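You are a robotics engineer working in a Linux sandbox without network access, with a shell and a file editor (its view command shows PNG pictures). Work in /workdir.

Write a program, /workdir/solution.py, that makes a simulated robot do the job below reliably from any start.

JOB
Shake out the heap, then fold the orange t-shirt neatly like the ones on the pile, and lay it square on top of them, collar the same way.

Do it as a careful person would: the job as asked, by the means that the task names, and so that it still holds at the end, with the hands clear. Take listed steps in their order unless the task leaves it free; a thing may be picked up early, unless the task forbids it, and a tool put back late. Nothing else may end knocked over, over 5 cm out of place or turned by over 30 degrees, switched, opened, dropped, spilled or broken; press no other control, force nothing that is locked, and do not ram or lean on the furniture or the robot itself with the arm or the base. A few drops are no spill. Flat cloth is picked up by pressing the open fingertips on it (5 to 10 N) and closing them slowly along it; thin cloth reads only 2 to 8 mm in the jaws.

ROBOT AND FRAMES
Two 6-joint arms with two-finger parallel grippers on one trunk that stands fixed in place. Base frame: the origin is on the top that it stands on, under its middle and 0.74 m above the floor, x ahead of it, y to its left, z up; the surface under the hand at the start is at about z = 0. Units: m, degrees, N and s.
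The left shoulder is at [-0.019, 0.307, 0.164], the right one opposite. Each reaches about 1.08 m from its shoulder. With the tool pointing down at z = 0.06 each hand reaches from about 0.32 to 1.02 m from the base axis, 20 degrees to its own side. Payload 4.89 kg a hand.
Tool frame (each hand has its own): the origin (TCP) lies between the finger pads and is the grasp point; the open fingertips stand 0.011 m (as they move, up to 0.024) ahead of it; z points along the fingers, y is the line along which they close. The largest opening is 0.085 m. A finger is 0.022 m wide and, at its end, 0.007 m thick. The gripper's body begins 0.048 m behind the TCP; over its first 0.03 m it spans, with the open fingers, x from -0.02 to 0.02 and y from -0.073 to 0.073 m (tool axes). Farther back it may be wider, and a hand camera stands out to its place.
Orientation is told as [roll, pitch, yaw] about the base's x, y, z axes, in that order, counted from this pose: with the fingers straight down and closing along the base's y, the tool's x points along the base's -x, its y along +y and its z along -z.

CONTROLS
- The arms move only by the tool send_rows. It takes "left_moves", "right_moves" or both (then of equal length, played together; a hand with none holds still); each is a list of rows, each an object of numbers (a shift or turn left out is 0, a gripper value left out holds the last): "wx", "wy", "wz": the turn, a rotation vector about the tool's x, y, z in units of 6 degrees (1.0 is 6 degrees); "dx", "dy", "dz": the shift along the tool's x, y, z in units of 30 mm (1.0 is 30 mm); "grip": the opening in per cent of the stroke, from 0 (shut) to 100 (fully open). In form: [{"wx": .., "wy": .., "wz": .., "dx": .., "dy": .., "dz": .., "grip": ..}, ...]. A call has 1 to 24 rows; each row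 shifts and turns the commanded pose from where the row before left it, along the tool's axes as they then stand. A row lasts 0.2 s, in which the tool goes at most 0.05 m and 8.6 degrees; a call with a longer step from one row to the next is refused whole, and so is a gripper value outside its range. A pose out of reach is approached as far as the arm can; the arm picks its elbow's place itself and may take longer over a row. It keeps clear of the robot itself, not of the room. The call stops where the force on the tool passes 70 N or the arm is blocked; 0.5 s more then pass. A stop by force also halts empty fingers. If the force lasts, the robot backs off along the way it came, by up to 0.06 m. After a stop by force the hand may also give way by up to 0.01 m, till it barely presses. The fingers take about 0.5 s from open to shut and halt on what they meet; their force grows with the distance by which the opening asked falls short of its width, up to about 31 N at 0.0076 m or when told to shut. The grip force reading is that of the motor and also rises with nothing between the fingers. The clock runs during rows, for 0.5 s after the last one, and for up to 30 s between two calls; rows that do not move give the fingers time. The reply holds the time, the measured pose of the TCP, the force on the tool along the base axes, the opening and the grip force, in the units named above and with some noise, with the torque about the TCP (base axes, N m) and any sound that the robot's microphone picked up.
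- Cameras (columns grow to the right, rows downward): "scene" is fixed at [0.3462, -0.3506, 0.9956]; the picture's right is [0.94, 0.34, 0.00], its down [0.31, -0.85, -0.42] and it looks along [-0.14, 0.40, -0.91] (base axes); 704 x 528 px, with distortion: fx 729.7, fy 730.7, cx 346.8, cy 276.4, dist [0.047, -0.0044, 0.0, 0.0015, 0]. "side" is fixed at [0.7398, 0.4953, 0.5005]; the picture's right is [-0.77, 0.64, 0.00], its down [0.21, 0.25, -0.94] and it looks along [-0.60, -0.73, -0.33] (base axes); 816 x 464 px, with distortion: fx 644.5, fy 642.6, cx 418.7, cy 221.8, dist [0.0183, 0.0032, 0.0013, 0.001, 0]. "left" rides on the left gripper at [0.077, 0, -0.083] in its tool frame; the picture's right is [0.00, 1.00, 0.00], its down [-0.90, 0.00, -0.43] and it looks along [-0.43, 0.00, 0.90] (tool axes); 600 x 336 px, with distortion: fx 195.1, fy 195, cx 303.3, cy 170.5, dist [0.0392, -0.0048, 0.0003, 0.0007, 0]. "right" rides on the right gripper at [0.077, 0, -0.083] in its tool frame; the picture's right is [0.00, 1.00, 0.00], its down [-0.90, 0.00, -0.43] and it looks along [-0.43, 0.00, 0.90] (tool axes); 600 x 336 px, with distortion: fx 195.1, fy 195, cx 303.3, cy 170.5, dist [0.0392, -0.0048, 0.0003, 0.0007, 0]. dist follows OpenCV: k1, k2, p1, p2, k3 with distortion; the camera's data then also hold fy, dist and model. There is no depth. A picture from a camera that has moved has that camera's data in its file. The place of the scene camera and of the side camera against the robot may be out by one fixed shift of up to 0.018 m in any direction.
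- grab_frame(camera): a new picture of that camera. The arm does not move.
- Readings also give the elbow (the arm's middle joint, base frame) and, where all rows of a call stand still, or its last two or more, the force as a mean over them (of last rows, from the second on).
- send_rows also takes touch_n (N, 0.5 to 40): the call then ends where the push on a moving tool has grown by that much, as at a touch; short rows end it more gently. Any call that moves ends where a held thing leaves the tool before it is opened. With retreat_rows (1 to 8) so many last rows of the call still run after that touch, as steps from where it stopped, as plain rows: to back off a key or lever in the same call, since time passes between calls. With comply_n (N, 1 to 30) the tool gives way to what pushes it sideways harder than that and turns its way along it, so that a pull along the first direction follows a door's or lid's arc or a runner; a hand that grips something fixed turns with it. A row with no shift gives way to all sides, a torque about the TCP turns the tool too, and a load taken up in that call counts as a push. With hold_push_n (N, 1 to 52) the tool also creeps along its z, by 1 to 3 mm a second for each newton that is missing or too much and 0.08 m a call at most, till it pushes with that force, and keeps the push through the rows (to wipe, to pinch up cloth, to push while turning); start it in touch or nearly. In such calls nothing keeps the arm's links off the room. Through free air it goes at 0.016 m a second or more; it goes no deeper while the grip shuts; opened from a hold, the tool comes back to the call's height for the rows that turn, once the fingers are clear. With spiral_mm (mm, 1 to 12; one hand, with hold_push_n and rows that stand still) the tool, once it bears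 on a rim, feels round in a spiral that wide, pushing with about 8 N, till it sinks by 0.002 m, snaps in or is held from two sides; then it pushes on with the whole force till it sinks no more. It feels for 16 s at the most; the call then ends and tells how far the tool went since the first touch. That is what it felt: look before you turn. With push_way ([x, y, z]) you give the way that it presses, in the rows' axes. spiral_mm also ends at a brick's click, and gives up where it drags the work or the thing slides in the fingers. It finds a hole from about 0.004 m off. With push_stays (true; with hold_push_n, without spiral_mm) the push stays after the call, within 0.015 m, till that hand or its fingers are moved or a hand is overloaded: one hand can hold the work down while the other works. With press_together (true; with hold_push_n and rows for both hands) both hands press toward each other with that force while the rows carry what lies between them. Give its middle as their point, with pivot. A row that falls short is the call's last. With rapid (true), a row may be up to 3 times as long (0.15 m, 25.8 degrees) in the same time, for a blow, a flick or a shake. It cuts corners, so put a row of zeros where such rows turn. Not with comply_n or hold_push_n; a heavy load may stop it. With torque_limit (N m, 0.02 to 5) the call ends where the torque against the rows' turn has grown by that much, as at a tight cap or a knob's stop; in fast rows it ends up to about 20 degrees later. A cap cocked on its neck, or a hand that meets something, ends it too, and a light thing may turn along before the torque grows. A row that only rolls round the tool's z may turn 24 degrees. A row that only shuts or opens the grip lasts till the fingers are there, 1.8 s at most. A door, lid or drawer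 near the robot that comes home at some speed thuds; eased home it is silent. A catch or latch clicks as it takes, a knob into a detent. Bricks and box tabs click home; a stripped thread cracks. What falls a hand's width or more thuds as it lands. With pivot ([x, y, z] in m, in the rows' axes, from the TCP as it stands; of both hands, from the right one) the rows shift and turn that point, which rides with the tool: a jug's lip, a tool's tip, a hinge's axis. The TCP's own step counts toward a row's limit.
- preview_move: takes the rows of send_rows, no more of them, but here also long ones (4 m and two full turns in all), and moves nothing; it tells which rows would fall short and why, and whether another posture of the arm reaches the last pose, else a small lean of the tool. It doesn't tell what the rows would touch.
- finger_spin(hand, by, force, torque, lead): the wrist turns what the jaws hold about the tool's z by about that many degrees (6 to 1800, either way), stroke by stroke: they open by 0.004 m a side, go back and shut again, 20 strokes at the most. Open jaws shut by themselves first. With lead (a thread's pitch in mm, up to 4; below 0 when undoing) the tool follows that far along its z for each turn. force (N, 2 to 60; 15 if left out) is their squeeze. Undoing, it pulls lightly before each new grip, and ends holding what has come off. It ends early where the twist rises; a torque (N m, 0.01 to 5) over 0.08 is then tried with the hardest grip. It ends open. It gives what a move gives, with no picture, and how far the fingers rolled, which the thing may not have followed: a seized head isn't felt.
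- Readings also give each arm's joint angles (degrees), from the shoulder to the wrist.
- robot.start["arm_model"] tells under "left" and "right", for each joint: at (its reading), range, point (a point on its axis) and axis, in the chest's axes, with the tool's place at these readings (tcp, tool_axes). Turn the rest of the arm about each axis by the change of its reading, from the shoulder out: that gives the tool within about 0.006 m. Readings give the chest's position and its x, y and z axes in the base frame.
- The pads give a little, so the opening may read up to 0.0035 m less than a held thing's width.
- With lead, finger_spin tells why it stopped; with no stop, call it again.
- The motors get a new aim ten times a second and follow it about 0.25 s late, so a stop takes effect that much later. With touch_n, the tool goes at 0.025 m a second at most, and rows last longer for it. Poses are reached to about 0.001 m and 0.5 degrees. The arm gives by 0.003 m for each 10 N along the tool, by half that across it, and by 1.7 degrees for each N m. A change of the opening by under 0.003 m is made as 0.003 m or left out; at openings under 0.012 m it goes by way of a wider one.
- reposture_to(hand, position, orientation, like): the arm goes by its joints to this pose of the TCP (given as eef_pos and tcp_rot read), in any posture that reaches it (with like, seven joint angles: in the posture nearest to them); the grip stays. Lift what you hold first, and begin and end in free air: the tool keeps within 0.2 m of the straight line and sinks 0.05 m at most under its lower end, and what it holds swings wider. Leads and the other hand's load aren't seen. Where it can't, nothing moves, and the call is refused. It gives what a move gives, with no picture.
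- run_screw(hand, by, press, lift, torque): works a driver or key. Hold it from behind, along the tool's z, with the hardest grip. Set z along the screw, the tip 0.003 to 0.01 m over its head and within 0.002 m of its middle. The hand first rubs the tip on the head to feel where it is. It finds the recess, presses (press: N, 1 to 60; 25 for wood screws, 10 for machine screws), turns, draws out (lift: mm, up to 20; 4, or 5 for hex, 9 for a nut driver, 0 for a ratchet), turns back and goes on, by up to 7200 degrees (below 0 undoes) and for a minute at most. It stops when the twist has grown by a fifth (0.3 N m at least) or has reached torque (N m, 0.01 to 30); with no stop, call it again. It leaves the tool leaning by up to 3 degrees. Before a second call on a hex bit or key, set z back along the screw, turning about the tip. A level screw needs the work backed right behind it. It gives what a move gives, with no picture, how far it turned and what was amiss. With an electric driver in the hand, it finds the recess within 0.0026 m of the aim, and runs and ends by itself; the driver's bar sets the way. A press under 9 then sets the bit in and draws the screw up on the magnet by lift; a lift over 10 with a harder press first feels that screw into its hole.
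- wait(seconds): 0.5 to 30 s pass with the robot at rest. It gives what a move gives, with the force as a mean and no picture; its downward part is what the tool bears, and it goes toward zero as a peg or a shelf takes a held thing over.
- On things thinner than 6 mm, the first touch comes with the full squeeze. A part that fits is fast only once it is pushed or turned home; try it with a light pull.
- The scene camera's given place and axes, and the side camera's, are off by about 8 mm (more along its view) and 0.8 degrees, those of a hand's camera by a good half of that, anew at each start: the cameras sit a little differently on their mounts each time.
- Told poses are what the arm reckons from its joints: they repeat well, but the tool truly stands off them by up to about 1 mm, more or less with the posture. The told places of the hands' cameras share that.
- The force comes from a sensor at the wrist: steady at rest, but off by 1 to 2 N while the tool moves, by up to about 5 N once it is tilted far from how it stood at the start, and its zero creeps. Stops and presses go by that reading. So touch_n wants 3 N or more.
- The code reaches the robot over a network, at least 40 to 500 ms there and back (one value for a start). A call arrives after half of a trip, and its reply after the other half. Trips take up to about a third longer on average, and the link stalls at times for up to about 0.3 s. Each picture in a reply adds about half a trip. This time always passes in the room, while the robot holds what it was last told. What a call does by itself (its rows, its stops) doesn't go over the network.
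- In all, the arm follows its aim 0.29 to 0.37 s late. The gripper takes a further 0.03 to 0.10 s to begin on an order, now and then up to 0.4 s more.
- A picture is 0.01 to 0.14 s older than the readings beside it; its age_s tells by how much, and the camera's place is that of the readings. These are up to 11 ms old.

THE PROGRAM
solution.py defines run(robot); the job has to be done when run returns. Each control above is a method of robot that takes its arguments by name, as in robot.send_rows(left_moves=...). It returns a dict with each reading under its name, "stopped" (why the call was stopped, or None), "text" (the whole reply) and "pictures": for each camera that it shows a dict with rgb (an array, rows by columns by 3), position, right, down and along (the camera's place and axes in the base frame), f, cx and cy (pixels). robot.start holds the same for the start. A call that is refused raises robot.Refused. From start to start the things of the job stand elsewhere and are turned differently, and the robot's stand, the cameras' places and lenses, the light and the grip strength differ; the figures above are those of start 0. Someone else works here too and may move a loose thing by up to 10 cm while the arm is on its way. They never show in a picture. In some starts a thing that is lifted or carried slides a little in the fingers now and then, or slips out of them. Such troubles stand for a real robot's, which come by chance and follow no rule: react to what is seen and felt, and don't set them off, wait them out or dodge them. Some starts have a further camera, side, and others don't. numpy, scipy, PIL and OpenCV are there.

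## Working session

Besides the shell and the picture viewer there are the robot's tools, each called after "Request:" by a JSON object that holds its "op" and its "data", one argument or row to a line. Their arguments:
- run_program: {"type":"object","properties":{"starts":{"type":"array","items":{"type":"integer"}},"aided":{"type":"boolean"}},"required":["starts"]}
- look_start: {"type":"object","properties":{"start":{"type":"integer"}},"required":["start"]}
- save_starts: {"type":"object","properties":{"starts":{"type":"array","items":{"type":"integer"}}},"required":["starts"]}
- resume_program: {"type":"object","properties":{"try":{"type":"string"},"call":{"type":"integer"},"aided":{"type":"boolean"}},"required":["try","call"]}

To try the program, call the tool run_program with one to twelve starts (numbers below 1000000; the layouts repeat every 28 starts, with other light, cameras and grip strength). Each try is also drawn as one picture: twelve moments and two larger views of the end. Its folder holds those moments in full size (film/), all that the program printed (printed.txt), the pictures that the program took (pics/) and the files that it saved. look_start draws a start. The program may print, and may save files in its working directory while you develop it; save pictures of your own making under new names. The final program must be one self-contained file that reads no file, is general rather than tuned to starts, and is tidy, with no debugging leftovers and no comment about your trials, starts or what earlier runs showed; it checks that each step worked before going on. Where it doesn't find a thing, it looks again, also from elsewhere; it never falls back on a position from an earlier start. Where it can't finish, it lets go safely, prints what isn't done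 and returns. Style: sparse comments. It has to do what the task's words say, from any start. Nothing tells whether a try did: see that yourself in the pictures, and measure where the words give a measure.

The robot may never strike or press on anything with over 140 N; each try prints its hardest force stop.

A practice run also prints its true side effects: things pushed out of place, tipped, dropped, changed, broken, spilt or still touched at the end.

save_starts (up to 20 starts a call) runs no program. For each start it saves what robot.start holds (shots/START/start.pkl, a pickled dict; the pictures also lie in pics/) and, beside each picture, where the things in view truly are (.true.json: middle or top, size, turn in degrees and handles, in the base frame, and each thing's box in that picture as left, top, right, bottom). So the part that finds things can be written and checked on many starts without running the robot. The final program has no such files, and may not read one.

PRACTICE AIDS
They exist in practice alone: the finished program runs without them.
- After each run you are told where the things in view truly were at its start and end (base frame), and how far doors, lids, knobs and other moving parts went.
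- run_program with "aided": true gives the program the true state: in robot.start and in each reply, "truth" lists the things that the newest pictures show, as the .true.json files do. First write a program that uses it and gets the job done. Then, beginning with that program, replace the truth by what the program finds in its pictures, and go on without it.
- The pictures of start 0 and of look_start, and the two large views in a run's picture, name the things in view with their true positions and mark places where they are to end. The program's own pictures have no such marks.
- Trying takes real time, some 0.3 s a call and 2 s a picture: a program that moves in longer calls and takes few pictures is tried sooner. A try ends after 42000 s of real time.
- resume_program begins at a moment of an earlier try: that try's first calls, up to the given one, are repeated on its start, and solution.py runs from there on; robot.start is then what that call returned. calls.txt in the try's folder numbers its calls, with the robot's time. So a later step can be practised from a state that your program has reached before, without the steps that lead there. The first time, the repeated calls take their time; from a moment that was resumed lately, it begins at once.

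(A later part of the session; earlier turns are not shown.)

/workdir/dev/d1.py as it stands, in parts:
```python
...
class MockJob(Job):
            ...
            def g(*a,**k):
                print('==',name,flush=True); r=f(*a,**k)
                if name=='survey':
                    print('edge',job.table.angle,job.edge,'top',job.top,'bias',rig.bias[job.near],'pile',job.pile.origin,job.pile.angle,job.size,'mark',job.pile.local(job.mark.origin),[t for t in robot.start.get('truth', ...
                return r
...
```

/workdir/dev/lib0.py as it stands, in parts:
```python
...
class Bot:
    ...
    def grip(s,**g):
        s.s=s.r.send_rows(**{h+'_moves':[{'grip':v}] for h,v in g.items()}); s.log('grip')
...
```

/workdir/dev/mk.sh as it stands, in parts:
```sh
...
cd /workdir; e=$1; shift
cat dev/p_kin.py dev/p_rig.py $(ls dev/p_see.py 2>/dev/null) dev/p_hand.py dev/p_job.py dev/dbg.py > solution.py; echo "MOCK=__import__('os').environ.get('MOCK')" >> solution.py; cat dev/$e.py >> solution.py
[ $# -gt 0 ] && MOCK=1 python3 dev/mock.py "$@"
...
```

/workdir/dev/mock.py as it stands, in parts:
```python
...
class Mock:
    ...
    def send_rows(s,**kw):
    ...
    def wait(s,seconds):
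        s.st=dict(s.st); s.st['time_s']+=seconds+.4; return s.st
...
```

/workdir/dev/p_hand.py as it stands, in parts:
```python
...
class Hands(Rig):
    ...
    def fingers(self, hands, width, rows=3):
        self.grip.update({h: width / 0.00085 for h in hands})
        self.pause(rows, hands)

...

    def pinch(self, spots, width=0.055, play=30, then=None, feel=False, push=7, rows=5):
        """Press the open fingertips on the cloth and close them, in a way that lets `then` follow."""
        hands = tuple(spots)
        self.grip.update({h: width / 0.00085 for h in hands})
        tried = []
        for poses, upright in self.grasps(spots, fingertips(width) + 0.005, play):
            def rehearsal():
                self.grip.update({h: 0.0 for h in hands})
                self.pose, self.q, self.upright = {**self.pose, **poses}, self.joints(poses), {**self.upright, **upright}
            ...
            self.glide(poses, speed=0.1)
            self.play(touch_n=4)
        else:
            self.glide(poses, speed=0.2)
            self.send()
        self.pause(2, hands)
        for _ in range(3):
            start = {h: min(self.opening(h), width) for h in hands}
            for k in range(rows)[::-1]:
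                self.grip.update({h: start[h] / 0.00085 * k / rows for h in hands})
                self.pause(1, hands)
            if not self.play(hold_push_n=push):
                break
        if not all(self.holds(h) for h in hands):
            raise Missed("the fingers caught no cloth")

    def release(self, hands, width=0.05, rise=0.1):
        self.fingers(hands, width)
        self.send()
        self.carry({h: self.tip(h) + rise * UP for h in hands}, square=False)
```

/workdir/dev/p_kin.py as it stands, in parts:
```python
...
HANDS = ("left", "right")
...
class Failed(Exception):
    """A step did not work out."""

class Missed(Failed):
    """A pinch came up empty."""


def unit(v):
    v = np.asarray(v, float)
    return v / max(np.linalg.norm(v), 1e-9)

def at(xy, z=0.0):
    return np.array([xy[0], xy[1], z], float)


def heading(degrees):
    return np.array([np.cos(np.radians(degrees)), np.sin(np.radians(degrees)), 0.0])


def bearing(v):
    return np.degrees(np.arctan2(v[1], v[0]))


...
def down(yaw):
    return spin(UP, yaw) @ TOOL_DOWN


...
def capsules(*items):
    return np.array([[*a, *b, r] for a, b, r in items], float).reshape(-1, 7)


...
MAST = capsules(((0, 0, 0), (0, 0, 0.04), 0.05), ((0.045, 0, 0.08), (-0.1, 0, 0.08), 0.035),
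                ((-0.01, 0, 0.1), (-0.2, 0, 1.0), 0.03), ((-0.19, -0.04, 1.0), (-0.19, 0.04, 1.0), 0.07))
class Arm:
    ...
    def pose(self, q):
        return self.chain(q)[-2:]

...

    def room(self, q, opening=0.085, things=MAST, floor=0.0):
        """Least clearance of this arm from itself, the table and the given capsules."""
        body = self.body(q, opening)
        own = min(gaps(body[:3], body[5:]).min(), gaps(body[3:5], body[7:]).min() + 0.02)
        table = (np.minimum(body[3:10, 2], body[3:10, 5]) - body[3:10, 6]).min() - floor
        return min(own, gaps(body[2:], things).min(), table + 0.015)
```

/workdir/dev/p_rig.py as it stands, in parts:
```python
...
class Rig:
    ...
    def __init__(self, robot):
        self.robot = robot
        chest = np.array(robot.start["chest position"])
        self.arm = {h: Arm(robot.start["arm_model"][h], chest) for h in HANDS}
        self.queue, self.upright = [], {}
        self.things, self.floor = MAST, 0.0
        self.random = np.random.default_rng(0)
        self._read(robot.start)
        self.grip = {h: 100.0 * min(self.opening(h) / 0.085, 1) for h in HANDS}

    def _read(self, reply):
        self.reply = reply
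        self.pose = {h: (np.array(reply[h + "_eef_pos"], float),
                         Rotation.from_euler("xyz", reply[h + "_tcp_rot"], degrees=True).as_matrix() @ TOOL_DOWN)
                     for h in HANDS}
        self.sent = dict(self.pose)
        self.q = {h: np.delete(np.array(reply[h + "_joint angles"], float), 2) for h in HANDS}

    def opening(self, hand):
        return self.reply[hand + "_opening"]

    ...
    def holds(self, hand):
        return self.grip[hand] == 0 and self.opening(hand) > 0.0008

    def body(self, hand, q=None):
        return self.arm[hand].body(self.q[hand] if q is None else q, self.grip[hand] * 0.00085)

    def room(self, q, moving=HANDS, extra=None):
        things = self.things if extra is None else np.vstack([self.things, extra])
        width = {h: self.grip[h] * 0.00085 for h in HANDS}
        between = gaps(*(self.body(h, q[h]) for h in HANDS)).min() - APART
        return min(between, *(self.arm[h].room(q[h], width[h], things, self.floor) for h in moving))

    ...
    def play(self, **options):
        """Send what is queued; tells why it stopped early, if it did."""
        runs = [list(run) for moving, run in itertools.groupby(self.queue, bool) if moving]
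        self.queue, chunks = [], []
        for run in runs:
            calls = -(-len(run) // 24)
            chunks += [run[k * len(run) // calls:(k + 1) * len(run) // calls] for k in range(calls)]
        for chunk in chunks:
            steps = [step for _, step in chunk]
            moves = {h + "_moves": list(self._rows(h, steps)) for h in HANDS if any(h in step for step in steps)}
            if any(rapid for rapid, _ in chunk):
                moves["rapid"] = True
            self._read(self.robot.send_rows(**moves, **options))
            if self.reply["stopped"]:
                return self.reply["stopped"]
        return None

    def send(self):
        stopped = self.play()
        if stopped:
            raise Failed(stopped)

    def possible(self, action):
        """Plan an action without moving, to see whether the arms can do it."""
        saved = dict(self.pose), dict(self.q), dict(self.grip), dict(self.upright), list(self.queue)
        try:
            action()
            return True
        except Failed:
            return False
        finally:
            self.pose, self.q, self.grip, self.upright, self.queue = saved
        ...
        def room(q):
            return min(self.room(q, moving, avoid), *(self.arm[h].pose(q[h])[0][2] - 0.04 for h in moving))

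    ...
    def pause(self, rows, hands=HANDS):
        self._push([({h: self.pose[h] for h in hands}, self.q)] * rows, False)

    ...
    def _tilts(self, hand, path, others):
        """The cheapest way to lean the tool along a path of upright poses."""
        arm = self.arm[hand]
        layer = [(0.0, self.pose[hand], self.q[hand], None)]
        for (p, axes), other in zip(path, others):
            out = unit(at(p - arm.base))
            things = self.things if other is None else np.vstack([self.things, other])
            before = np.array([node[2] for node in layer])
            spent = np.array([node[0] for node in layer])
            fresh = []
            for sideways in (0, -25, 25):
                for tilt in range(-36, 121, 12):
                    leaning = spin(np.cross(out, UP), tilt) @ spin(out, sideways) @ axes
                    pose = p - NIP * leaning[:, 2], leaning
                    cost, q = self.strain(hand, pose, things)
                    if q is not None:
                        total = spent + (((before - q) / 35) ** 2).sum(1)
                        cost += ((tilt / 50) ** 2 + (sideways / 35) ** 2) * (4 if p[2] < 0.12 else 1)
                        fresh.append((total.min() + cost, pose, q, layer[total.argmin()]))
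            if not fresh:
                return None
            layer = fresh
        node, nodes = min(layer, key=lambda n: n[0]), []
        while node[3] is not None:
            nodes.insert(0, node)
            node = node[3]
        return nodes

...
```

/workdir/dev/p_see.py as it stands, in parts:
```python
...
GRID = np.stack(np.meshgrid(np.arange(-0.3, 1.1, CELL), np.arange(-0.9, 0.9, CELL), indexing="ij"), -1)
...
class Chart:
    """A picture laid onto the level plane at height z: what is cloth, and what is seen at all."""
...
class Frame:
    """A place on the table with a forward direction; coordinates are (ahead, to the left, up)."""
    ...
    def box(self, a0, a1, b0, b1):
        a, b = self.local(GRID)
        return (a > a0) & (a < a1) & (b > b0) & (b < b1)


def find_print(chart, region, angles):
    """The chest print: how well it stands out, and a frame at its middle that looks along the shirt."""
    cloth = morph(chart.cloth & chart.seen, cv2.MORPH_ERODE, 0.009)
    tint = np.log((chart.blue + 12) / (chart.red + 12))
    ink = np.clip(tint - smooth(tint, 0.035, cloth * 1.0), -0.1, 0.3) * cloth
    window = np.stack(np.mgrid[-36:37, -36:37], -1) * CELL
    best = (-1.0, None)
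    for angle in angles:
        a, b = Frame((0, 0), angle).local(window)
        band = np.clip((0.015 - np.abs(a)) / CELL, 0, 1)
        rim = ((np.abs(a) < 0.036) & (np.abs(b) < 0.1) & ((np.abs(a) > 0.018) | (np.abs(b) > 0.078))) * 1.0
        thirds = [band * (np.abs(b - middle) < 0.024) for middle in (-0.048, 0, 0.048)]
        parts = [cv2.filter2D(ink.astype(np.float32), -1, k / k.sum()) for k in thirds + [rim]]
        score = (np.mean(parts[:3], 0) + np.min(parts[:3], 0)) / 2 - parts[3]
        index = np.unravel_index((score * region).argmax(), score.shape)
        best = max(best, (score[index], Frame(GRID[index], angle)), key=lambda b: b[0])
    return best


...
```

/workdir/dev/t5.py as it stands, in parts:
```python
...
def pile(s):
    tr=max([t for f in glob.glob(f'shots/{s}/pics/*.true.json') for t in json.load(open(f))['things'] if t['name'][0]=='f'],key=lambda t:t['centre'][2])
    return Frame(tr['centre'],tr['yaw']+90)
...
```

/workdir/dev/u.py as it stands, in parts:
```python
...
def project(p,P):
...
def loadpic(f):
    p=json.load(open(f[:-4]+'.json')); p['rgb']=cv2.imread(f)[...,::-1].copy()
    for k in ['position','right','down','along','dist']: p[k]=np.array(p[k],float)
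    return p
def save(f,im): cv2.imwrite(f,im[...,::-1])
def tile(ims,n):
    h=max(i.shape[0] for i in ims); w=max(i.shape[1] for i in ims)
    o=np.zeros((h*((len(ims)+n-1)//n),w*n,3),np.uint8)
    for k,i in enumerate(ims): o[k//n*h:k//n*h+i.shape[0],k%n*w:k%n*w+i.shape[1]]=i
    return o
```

View /workdir/v/fin.jpg

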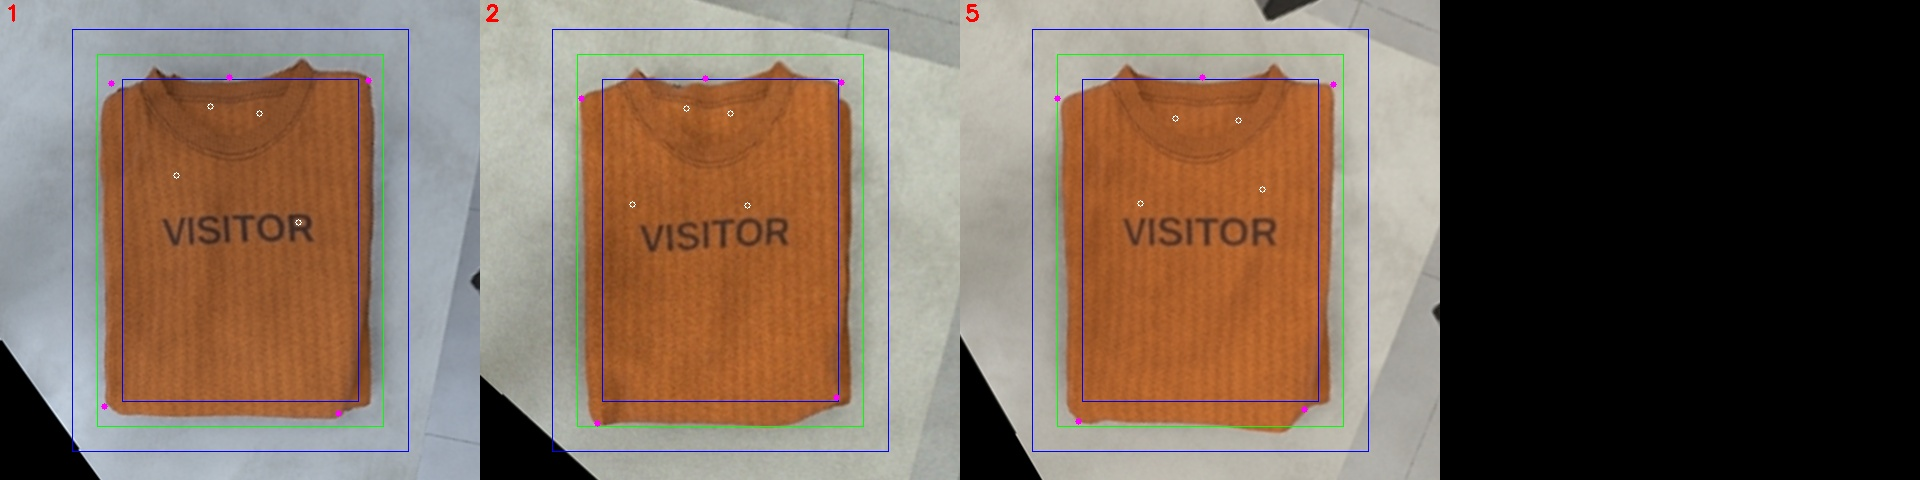

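View /workdir/runs/007_start5/film.png

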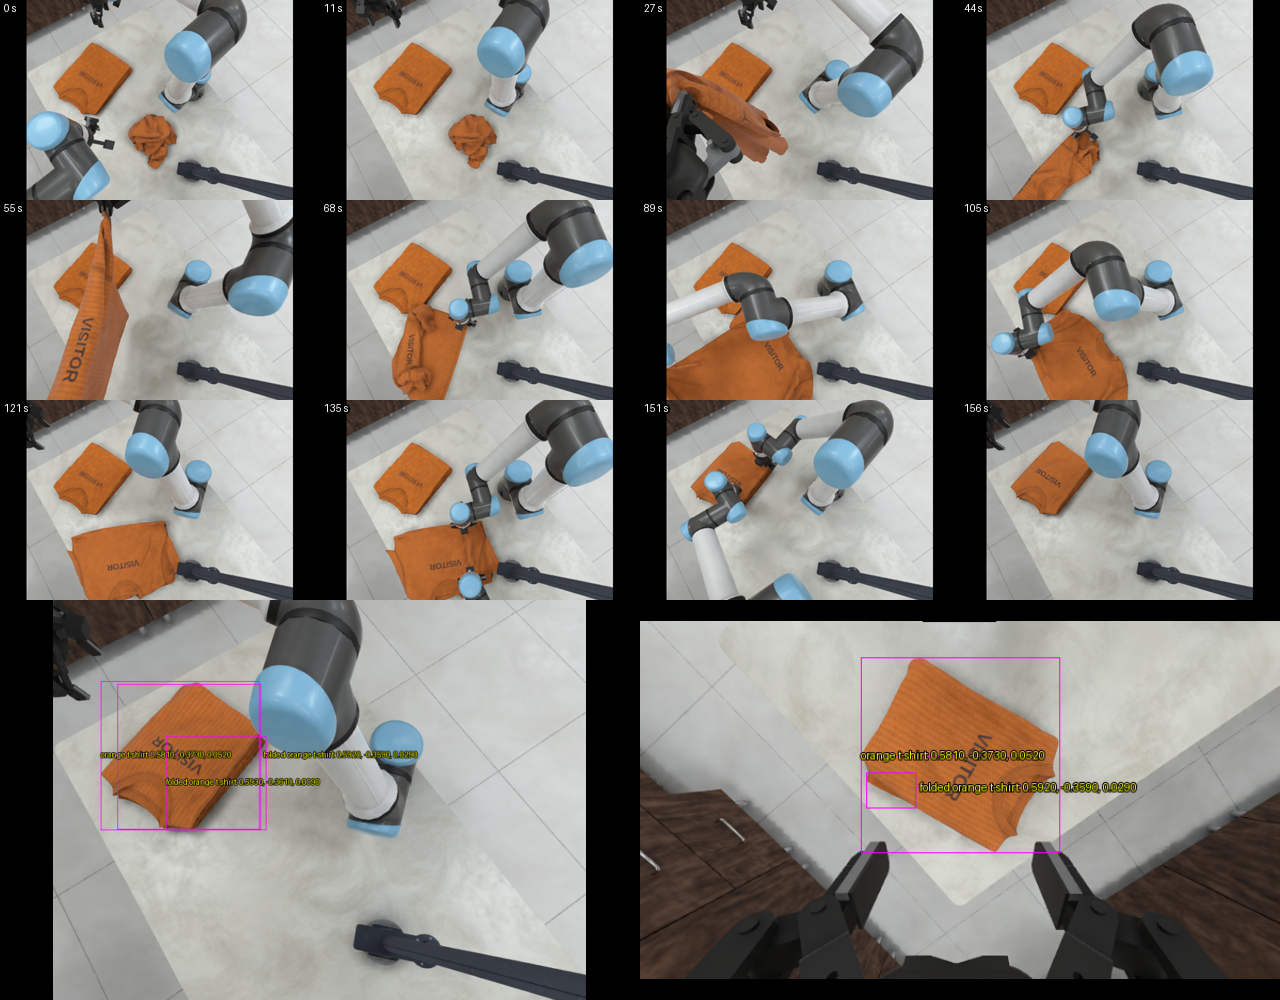

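```bash
cd /workdir; python3 - <<E
import sys; sys.path.insert(0,'dev')
from u import *
ims=[]
for s in (1,2,5):
    M=pickle.load(open(f'runs/007_start{s}/meta.pkl','rb')); c=M['pile'][0]
    for cam in ('side','scene'):
        fs=sorted(glob.glob(f'runs/007_start{s}/pics/*_{cam}.png'))
        if not fs: ims.append(np.zeros((9,9,3),np.uint8)); continue
        p=loadpic(fs[-1]); u,v=project(p,c+[0,0,.04]); print(s,cam,p['position'],u,v)
        im=cv2.warpAffine(p['rgb'],np.array([[2,0,400-2*u],[0,2,280-2*v]],'f4'),(800,560),flags=cv2.INTER_CUBIC); ims.append(im)
save('v/a.jpg',tile([ims[k] for k in (0,2,4,1,3,5)],3))
E
```

```text
1 side [ 1.1205 -0.2952  0.3441] 263.21992727914426 452.3473211816437
1 scene [0.1035 0.0356 1.004 ] 348.1699543502084 117.64439054532386
2 side [1.0459 0.4201 0.4952] 265.6634820397935 374.2423738683557
2 scene [0.1637 0.1473 1.0365] 144.5603170977927 257.0068551712851
5 side [ 1.1699 -0.083   0.3596] 311.40553938929474 424.89075370131013
5 scene [ 0.154  -0.013   1.0248] 166.9148281692329 216.5847741928225
```

View /workdir/v/a.jpg

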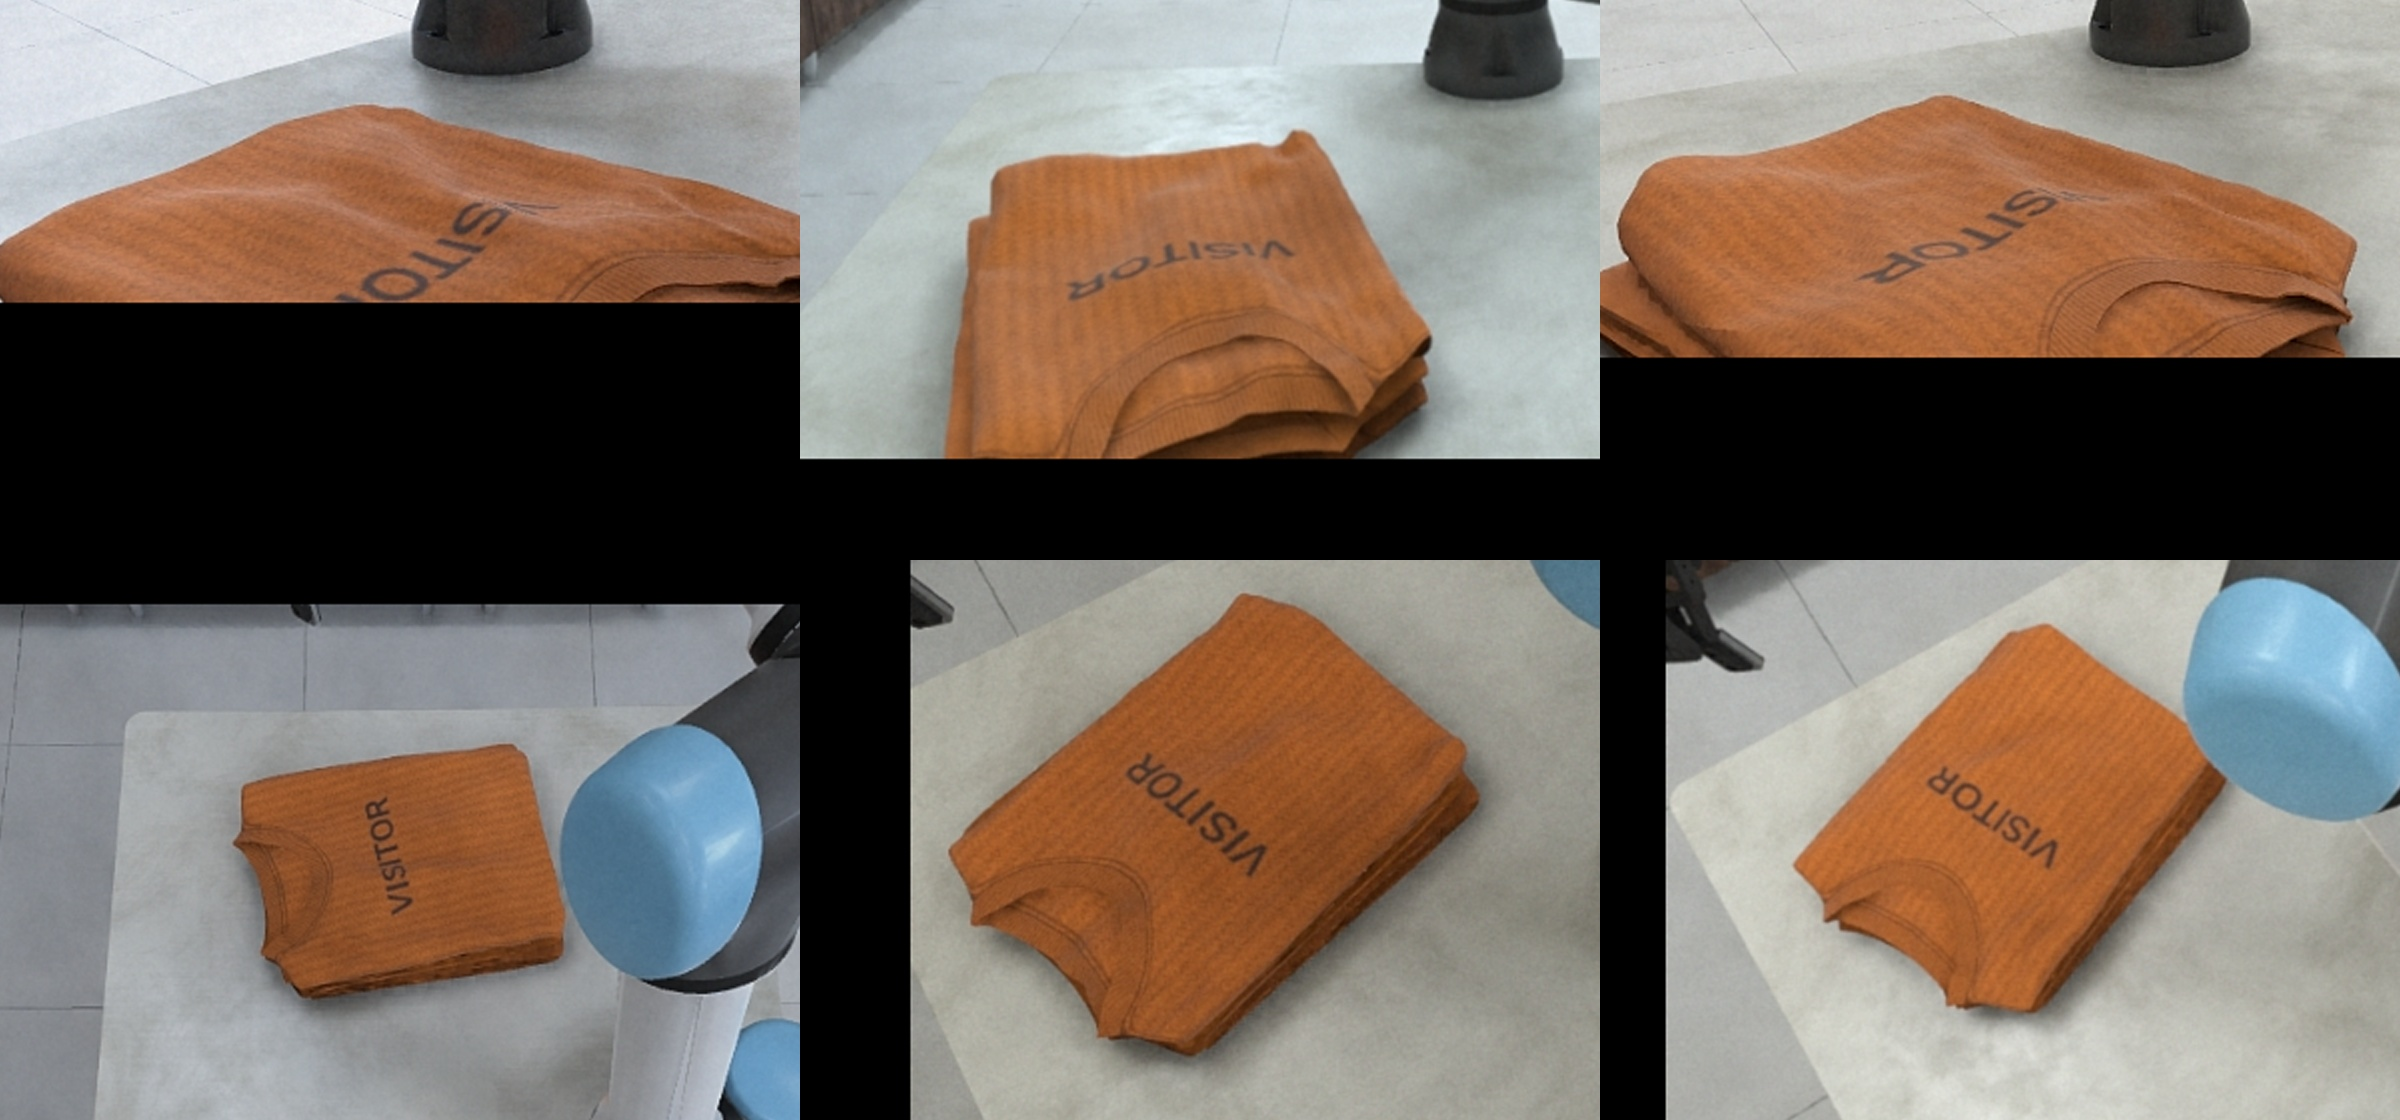

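```bash
cd /workdir; grep -hE "^ *[0-9]+ (send|wait)" runs/007_*/log.txt runs/006_*/printed.txt | sed -E 's/^ *[0-9]+ [a-z]+[0-9]*([a-z_ ]*) t=[0-9.]+ r=[0-9]+ ([^|]*)\|.*/\1 :: \2/' | sort | uniq -c | sort -rn | head; grep -h "  X " runs/007_*/log.txt | sed -E 's/[0-9.]+/N/g' | sort | uniq -c | sort -rn | head -8 | cut -c1-300; tail -32 runs/007_start13/log.txt | cut -c1-220 | head -14; grep -A3 "^edge" runs/007_start13/log.txt | head -1 | cut -c1-200; tail -20 runs/007_start4/log.txt | cut -c1-200 | head -3; head -12 runs/007_start4/log.txt | cut -c1-200
```

```text
    520  ::  
    450  rapid ::  
    114  hold_ ::  
      4  :: stopped in row 2 (right hand): the force on the tool passed its limit at 70 N (the readings are from after the stop); the commanded pose is now the measured one 
      2  hold_ :: stopped in row 7 (right hand): the held thing left the tool; the commanded pose is now the measured one 
      1  rapid :: stopped in row 10 (left hand): the arm was blocked (arm near the other arm); the commanded pose is now the measured one 
      1  hold_ :: stopped in row 5 (left hand): the held thing left the tool; the commanded pose is now the measured one 
      1  hold_ :: stopped in row 3 (right hand): the held thing left the tool; the commanded pose is now the measured one 
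      1  :: stopped in row 3 (right hand): the held thing left the tool; the commanded pose is now the measured one 
      1  :: stopped in row 3 (left hand): the held thing left the tool; the commanded pose is now the measured one 
 40 send16 rapid t=119.1 r=1566  |l 0.452 0.285 0.409 F0.5,-0.1,0.3 o3.2 |r 0.080 0.152 0.407 F0.4,-0.1,0.0 o3.7
 41 send16 t=123.2 r=1610  |l 0.564 -0.039 0.030 F0.0,-0.1,0.6 o40.5 |r 0.200 -0.170 0.032 F0.8,-0.8,0.3 o40.5
 42 send18 rapid t=127.5 r=1625  |l 0.421 0.500 0.380 F-0.1,0.2,0.2 o40.5 |r 0.609 -0.288 0.401 F1.7,-0.4,-0.6 o85.1
 43 grab_frame right
      T [[0.115, 0.035, 0.002], [0.427, 0.207, -0.04], [0.529, 0.119, -0.117], [0.053, -0.005, 0.045]] [0.268, 0.189, 0.002] open 0.44 top 0.066
== read_half
 44 send5 rapid t=129.8 r=1628  |l 0.420 0.500 0.380 F-0.1,-0.4,0.3 o40.5 |r 0.377 0.095 0.396 F0.9,-1.1,-0.5 o85.1
 45 grab_frame right
      T [[0.115, 0.035, 0.002], [0.427, 0.207, -0.04], [0.529, 0.119, -0.117], [0.053, -0.005, 0.045]] [0.268, 0.189, 0.002] open 0.44 top 0.066
half 0.19 [0.315 0.06  0.   ] 112.0 (np.float64(0.18214285714285713), np.float64(-0.0380952380952381))
== stack
turn {'left': np.float64(0.0), 'right': np.float64(0.0)}
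Traceback (most recent call last):
  File "solution.py", line 1164, in run
edge 45.0 0.45 top 0.03843397522413983 bias [-0.0019345  -0.00101722 -0.00052377] pile [ 0.55742232 -0.30049668  0.        ] 53.20334950196761 [0.34221091 0.26589349] mark (np.float64(0.00795064299196
    self.survey()
    ~~~~~~~~~~~^^
  File "solution.py", line 1158, in g
layout 4 {}
== survey
  1 send5 rapid t=1.8 r=1  |l 0.360 0.200 0.450 F1.0,-0.2,0.5 o85.2 |r 0.360 -0.200 0.451 F0.1,0.0,-0.3 o85.2
  2 grab_frame left
      T [[0.122, 0.21, 0.004], [0.215, 0.155, 0.002], [0.048, 0.117, 0.012], [0.187, 0.24, 0.001]] [0.249, 0.049, 0.005] open 0.12 top 0.144
  3 grab_frame right
      T [[0.122, 0.21, 0.004], [0.215, 0.155, 0.002], [0.048, 0.117, 0.012], [0.187, 0.24, 0.001]] [0.249, 0.049, 0.005] open 0.12 top 0.144
  4 send2 rapid t=4.6 r=6  |l 0.461 0.250 0.549 F0.5,-0.3,0.3 o85.2 |r 0.460 -0.250 0.549 F-0.6,0.2,0.5 o85.2
  5 grab_frame left
      T [[0.122, 0.21, 0.004], [0.215, 0.155, 0.002], [0.048, 0.117, 0.012], [0.187, 0.24, 0.001]] [0.249, 0.049, 0.005] open 0.12 top 0.144
  6 grab_frame right
      T [[0.122, 0.21, 0.004], [0.215, 0.155, 0.002], [0.048, 0.117, 0.012], [0.187, 0.24, 0.001]] [0.249, 0.049, 0.005] open 0.12 top 0.144
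```

```bash
cd /workdir; grep -B2 -A2 -E "send[0-9]+ t=.*held thing" runs/006_*/printed.txt | grep -v "  T " | cut -c1-330; grep -h "^edge" runs/007_*/log.txt | cut -c1-200
```

```text
runs/006_start2/printed.txt- 85 send7 hold_ t=159.6 r=2788 stopped in row 7 (right hand): the held thing left the tool; the commanded pose is now the measured one |l 0.660 -0.059 0.061 F-0.1,-0.1,2.7 o0.0 |r 0.504 -0.198 0.060 F0.2,-0.8,3.2 o0.0
runs/006_start2/printed.txt-      X ['stops so far: 1, the hardest at 70 N', 'stopped in row 7 (right hand): the held thing left the tool; the commanded pose is now the measured one']
runs/006_start2/printed.txt: 86 send12 t=160.8 r=2801 stopped in row 3 (right hand): the held thing left the tool; the commanded pose is now the measured one |l 0.650 -0.041 0.067 F-0.4,-0.4,-0.5 o0.0 |r 0.489 -0.173 0.088 F0.8,-1.0,-0.5 o0.0
runs/006_start2/printed.txt-      X ['stops so far: 1, the hardest at 70 N', 'stopped in row 3 (right hand): the held thing left the tool; the commanded pose is now the measured one']
runs/006_start2/printed.txt-Traceback (most recent call last):
--
runs/006_start26/printed.txt- 93 send7 hold_ t=206.2 r=3502  |l 0.666 -0.078 0.059 F1.4,-2.6,7.0 o0.0 |r 0.501 -0.208 0.060 F-1.4,0.0,6.4 o0.0
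runs/006_start26/printed.txt-      X ['stops so far: 1, the hardest at 70 N']
runs/006_start26/printed.txt: 94 send12 t=207.8 r=3512 stopped in row 3 (left hand): the held thing left the tool; the commanded pose is now the measured one |l 0.656 -0.056 0.067 F-0.4,-0.1,-0.9 o0.0 |r 0.486 -0.178 0.092 F-0.6,0.1,-0.4 o0.0
runs/006_start26/printed.txt-      X ['stops so far: 1, the hardest at 70 N', 'stopped in row 3 (left hand): the held thing left the tool; the commanded pose is now the measured one']
runs/006_start26/printed.txt-Traceback (most recent call last):
edge 45.0 0.447 top 0.030000000000000027 bias [-0.00337131 -0.00122769 -0.00088757] pile [ 0.5469013  -0.40822454  0.        ] 55.637543885253706 [0.35219658 0.27435017] mark (np.float64(0.00710598601
edge 45.0 0.444 top 0.03857058471547842 bias [-0.00280009 -0.00132822 -0.00074769] pile [ 0.54720854 -0.37370968  0.        ] 67.30764922088852 [0.34572146 0.2694272 ] mark (np.float64(0.0066466405682
edge 45.0 0.45 top 0.03843397522413983 bias [-0.0019345  -0.00101722 -0.00052377] pile [ 0.55742232 -0.30049668  0.        ] 53.20334950196761 [0.34221091 0.26589349] mark (np.float64(0.00795064299196
edge 45.5 0.447 top 0.030000000000000027 bias [ 0.00367537 -0.00211753  0.00098321] pile [ 0.57398515 -0.34770913  0.        ] 54.61157311916807 [0.35203917 0.27430053] mark (np.float64(0.008266902035
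edge 45.5 0.444 top 0.038598313813484 bias [0.00210431 0.0044679  0.00056583] pile [ 0.55318313 -0.35782563  0.        ] 63.913876512240165 [0.34328345 0.2670362 ] mark (np.float64(0.00830448148451395
edge 45.0 0.495 top 0.03821915466640963 bias [0.00359081 0.00345114 0.00096928] pile [ 0.58784632 -0.25105798  0.        ] 60.06624982522055 [0.34389678 0.26768303] mark (np.float64(0.0070597569290334
edge 45.0 0.45 top 0.0384269602625083 bias [-0.00448008 -0.00491305 -0.00121742] pile [ 0.55763231 -0.31837086  0.        ] 55.631317598489744 [0.34734375 0.27026259] mark (np.float64(0.00794247889530
edge 45.0 0.444 top 0.02999999999999986 bias [4.62567889e-05 1.15961442e-03 1.24344059e-05] pile [ 0.59133966 -0.36149148  0.        ] 67.17706702595899 [0.34937539 0.27230068] mark (np.float64(0.0067
edge 44.5 0.456 top 0.03836634916761672 bias [0.00215173 0.00245823 0.00055853] pile [ 0.5467019  -0.30739234  0.        ] 34.47438416529923 [0.34729232 0.27079779] mark (np.float64(0.0077769614500846
edge 45.5 0.456 top 0.030000000000000027 bias [0.00682057 0.0082159  0.00179092] pile [ 0.60882789 -0.35245937  0.        ] 46.433372921251305 [0.34922285 0.27187412] mark (np.float64(0.00769720219403
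edge 45.0 0.444 top 0.029999999999999916 bias [-0.00334453  0.00375169 -0.0008899 ] pile [ 0.60040889 -0.3569321   0.        ] 40.927775804214036 [0.35327928 0.2754553 ] mark (np.float64(0.00780915584
```

```bash
cd /workdir; cp -r dev dev_007 2>/dev/null; python3 - <<'E'
import re
def sub(f,a,b,n=1):
    s=open(f).read(); assert s.count(a)>=1,(f,a); open(f,'w').write(s.replace(a,b))
k='dev/p_kin.py'
sub(k,'''    def room(self, q, opening=0.085, things=MAST, floor=0.0):
        """Least clearance of this arm from itself, the table and the given capsules."""''','''    def room(self, q, opening, things, rim):
        """Least clearance of this arm from itself, the given capsules and the table up to its rim."""''')
sub(k,'''        table = (np.minimum(body[3:10, 2], body[3:10, 5]) - body[3:10, 6]).min() - floor
''','''        ends = body[3:10, :6].reshape(-1, 2, 3)
        table = (np.maximum(ends[..., 2], ends @ rim[0] - rim[1] - 0.02) - body[3:10, 6:]).min()
''')
sub(k,'''class Missed(Failed):
    """A pinch came up empty."""
''','''class Missed(Failed):
    """A pinch came up empty."""


class FaceDown(Failed):
    """The shirt lies flat, but its print does not show."""
''')
r='dev/p_rig.py'
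sub(r,"self.things, self.floor = MAST, 0.0","self.rim = (heading(0), np.inf)")
sub(r,"things = self.things if extra is None else np.vstack([self.things, extra])","things = MAST if extra is None else np.vstack([MAST, extra])")
sub(r,"self.floor","self.rim")
sub(r,"things = self.things if other is None else np.vstack([self.things, other])","things = MAST if other is None else np.vstack([MAST, other])")
sub(r,'''            self._read(self.robot.send_rows(**moves, **options))
''','''            try:
                self._read(self.robot.send_rows(**moves, **options))
            except self.robot.Refused as refusal:
                raise Failed(str(refusal))
''')
sub(r,'''        stopped = self.play()
        if stopped:
            raise Failed(stopped)
''','''        stopped = self.play()
        if any(self.grip[h] == 0 and not self.holds(h) for h in HANDS):
            raise Failed("the cloth slipped out")
        if stopped:
            raise Failed(stopped)

    def forget(self):
        """Drop what is planned and start afresh from where the arms are."""
        self.queue = []
        self._read(self.robot.wait(seconds=0.5))
        self.grip = {h: 0.0 if 0.0008 < self.opening(h) < 0.02 else np.clip(self.opening(h) / 0.00085, 40, 100) for h in HANDS}
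        self.upright = {h: down(bearing(axes[:, 1]) - 90) for h, (_, axes) in self.pose.items()}
''')
h='dev/p_hand.py'
sub(h,"self.things","MAST")
sub(h,'''then=None, feel=False, push=7, rows=5):''','''then=None, feel=False, thick=None):''')
sub(h,'''            for k in range(rows)[::-1]:
                self.grip.update({h: start[h] / 0.00085 * k / rows for h in hands})
                self.pause(1, hands)
            if not self.play(hold_push_n=push):
                break
        if not all(self.holds(h) for h in hands):
            raise Missed("the fingers caught no cloth")

    def release(self, hands, width=0.05, rise=0.1):
        self.fingers(hands, width)
        self.send()
''','''            for share in (0.8, 0.6, 0.4, 0.2, 0):
                self.grip.update({h: start[h] / 0.00085 * share for h in hands})
                self.pause(1, hands)
            if not self.play(hold_push_n=7):
                break
        if not all(self.holds(h) for h in hands) or thick and self.opening(thick) < 0.005:
            self.release(hands, width)
            raise Missed("the fingers did not catch the cloth")

    def release(self, hands, width=0.05, rise=0.1):
        if self.queue:
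            self.send()
        self.fingers(hands, width)
        self.send()
''')
s='dev/p_see.py'
sub(s,'''        index = np.unravel_index((score * region).argmax(), score.shape)
        best = max(best, (score[index], Frame(GRID[index], angle)), key=lambda b: b[0])
    return best
''','''        index = np.unravel_index(np.where(region, score, -1).argmax(), score.shape)
        peak = np.maximum(score - 0.8 * score[index], 0) * (np.abs(GRID - GRID[index]).max(2) < 0.03) + 1e-12
        found.append((score[index], np.tensordot(peak, GRID, 2) / peak.sum()))
    scores = np.array([score for score, _ in found])
    weights = np.maximum(scores - scores.max() + 0.015, 0)
    return scores.max(), Frame(found[scores.argmax()][1], np.average(angles, weights=weights))
''')
sub(s,"    best = (-1.0, None)\n    for angle in angles:","    found = []\n    for angle in angles:")
E
cat > dev/t8.py <<'E'
import sys,time
from u import *
G={}; exec(open('dev/p_kin.py').read()+open('dev/p_rig.py').read()+open('dev/p_see.py').read(),G); globals().update({k:v for k,v in G.items() if k not in('project','__builtins__')})
def pics(run,s):
    d=f'runs/{run}_start{s}'; M=pickle.load(open(d+'/meta.pkl','rb')); fs=sorted(f for c in('left','right') for f in glob.glob(d+f'/pics/*_{c}.png') if '/000_' not in f)
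    return M,[dict(m,rgb=cv2.imread(f)[...,::-1].copy()) for m,f in zip(M['meta'],fs)]
if __name__=='__main__':
  for s in (1,2,5,6,7,9,12,13,14,17,21):
    M,ps=pics('007',s); g=[p for p in ps if 'gauge' in p['who']][:3]; c,ang,_,_=M['pile']; pile=Frame(c,ang)
    tr=max([t for f in glob.glob(f'shots/{s}/pics/*.true.json') for t in json.load(open(f))['things'] if t['name'][0]=='f'],key=lambda t:t['centre'][2])
    ms=[find_print(Chart(p,.03),pile.box(-.1,.1,-.1,.1),ang+np.arange(-8,9,2)) for p in g]
    eyes=[at(p['position']) for p in g]; marks=[m[1].origin for m in ms]
    shrink=np.linalg.norm(eyes[0]-eyes[1])**2/((eyes[0]-eyes[1])@(eyes[0]-marks[0]-eyes[1]+marks[1]))
    print(s,round(g[0]['position'][2]-shrink*(g[0]['position'][2]-.03),4),[round(m[1].angle-tr['yaw']-90,1) for m in ms],[round(m[0],2) for m in ms])
E
python3 dev/t8.py
```

```text
1 0.0328 [np.float64(0.8), np.float64(0.4), np.float64(0.3)] [np.float32(0.19), np.float32(0.19), np.float32(0.19)]
2 0.0314 [np.float64(1.4), np.float64(0.9), np.float64(1.2)] [np.float32(0.2), np.float32(0.19), np.float32(0.2)]
5 0.0269 [np.float64(1.2), np.float64(1.2), np.float64(1.0)] [np.float32(0.18), np.float32(0.18), np.float32(0.19)]
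6 0.034 [np.float64(-0.2), np.float64(-0.0), np.float64(0.4)] [np.float32(0.2), np.float32(0.19), np.float32(0.2)]
7 0.0304 [np.float64(0.5), np.float64(0.3), np.float64(0.3)] [np.float32(0.19), np.float32(0.18), np.float32(0.19)]
9 0.0358 [np.float64(-0.2), np.float64(-0.3), np.float64(-0.3)] [np.float32(0.19), np.float32(0.19), np.float32(0.19)]
12 0.0319 [np.float64(1.4), np.float64(1.3), np.float64(1.3)] [np.float32(0.19), np.float32(0.19), np.float32(0.19)]
13 0.0875 [np.float64(-120.2), np.float64(-120.7), np.float64(-120.5)] [np.float32(0.01), np.float32(0.01), np.float32(0.01)]
14 0.0304 [np.float64(0.5), np.float64(0.3), np.float64(1.0)] [np.float32(0.2), np.float32(0.19), np.float32(0.19)]
17 0.0319 [np.float64(0.9), np.float64(0.8), np.float64(1.0)] [np.float32(0.19), np.float32(0.18), np.float32(0.19)]
21 0.0355 [np.float64(0.6), np.float64(0.4), np.float64(0.6)] [np.float32(0.18), np.float32(0.18), np.float32(0.18)]
```

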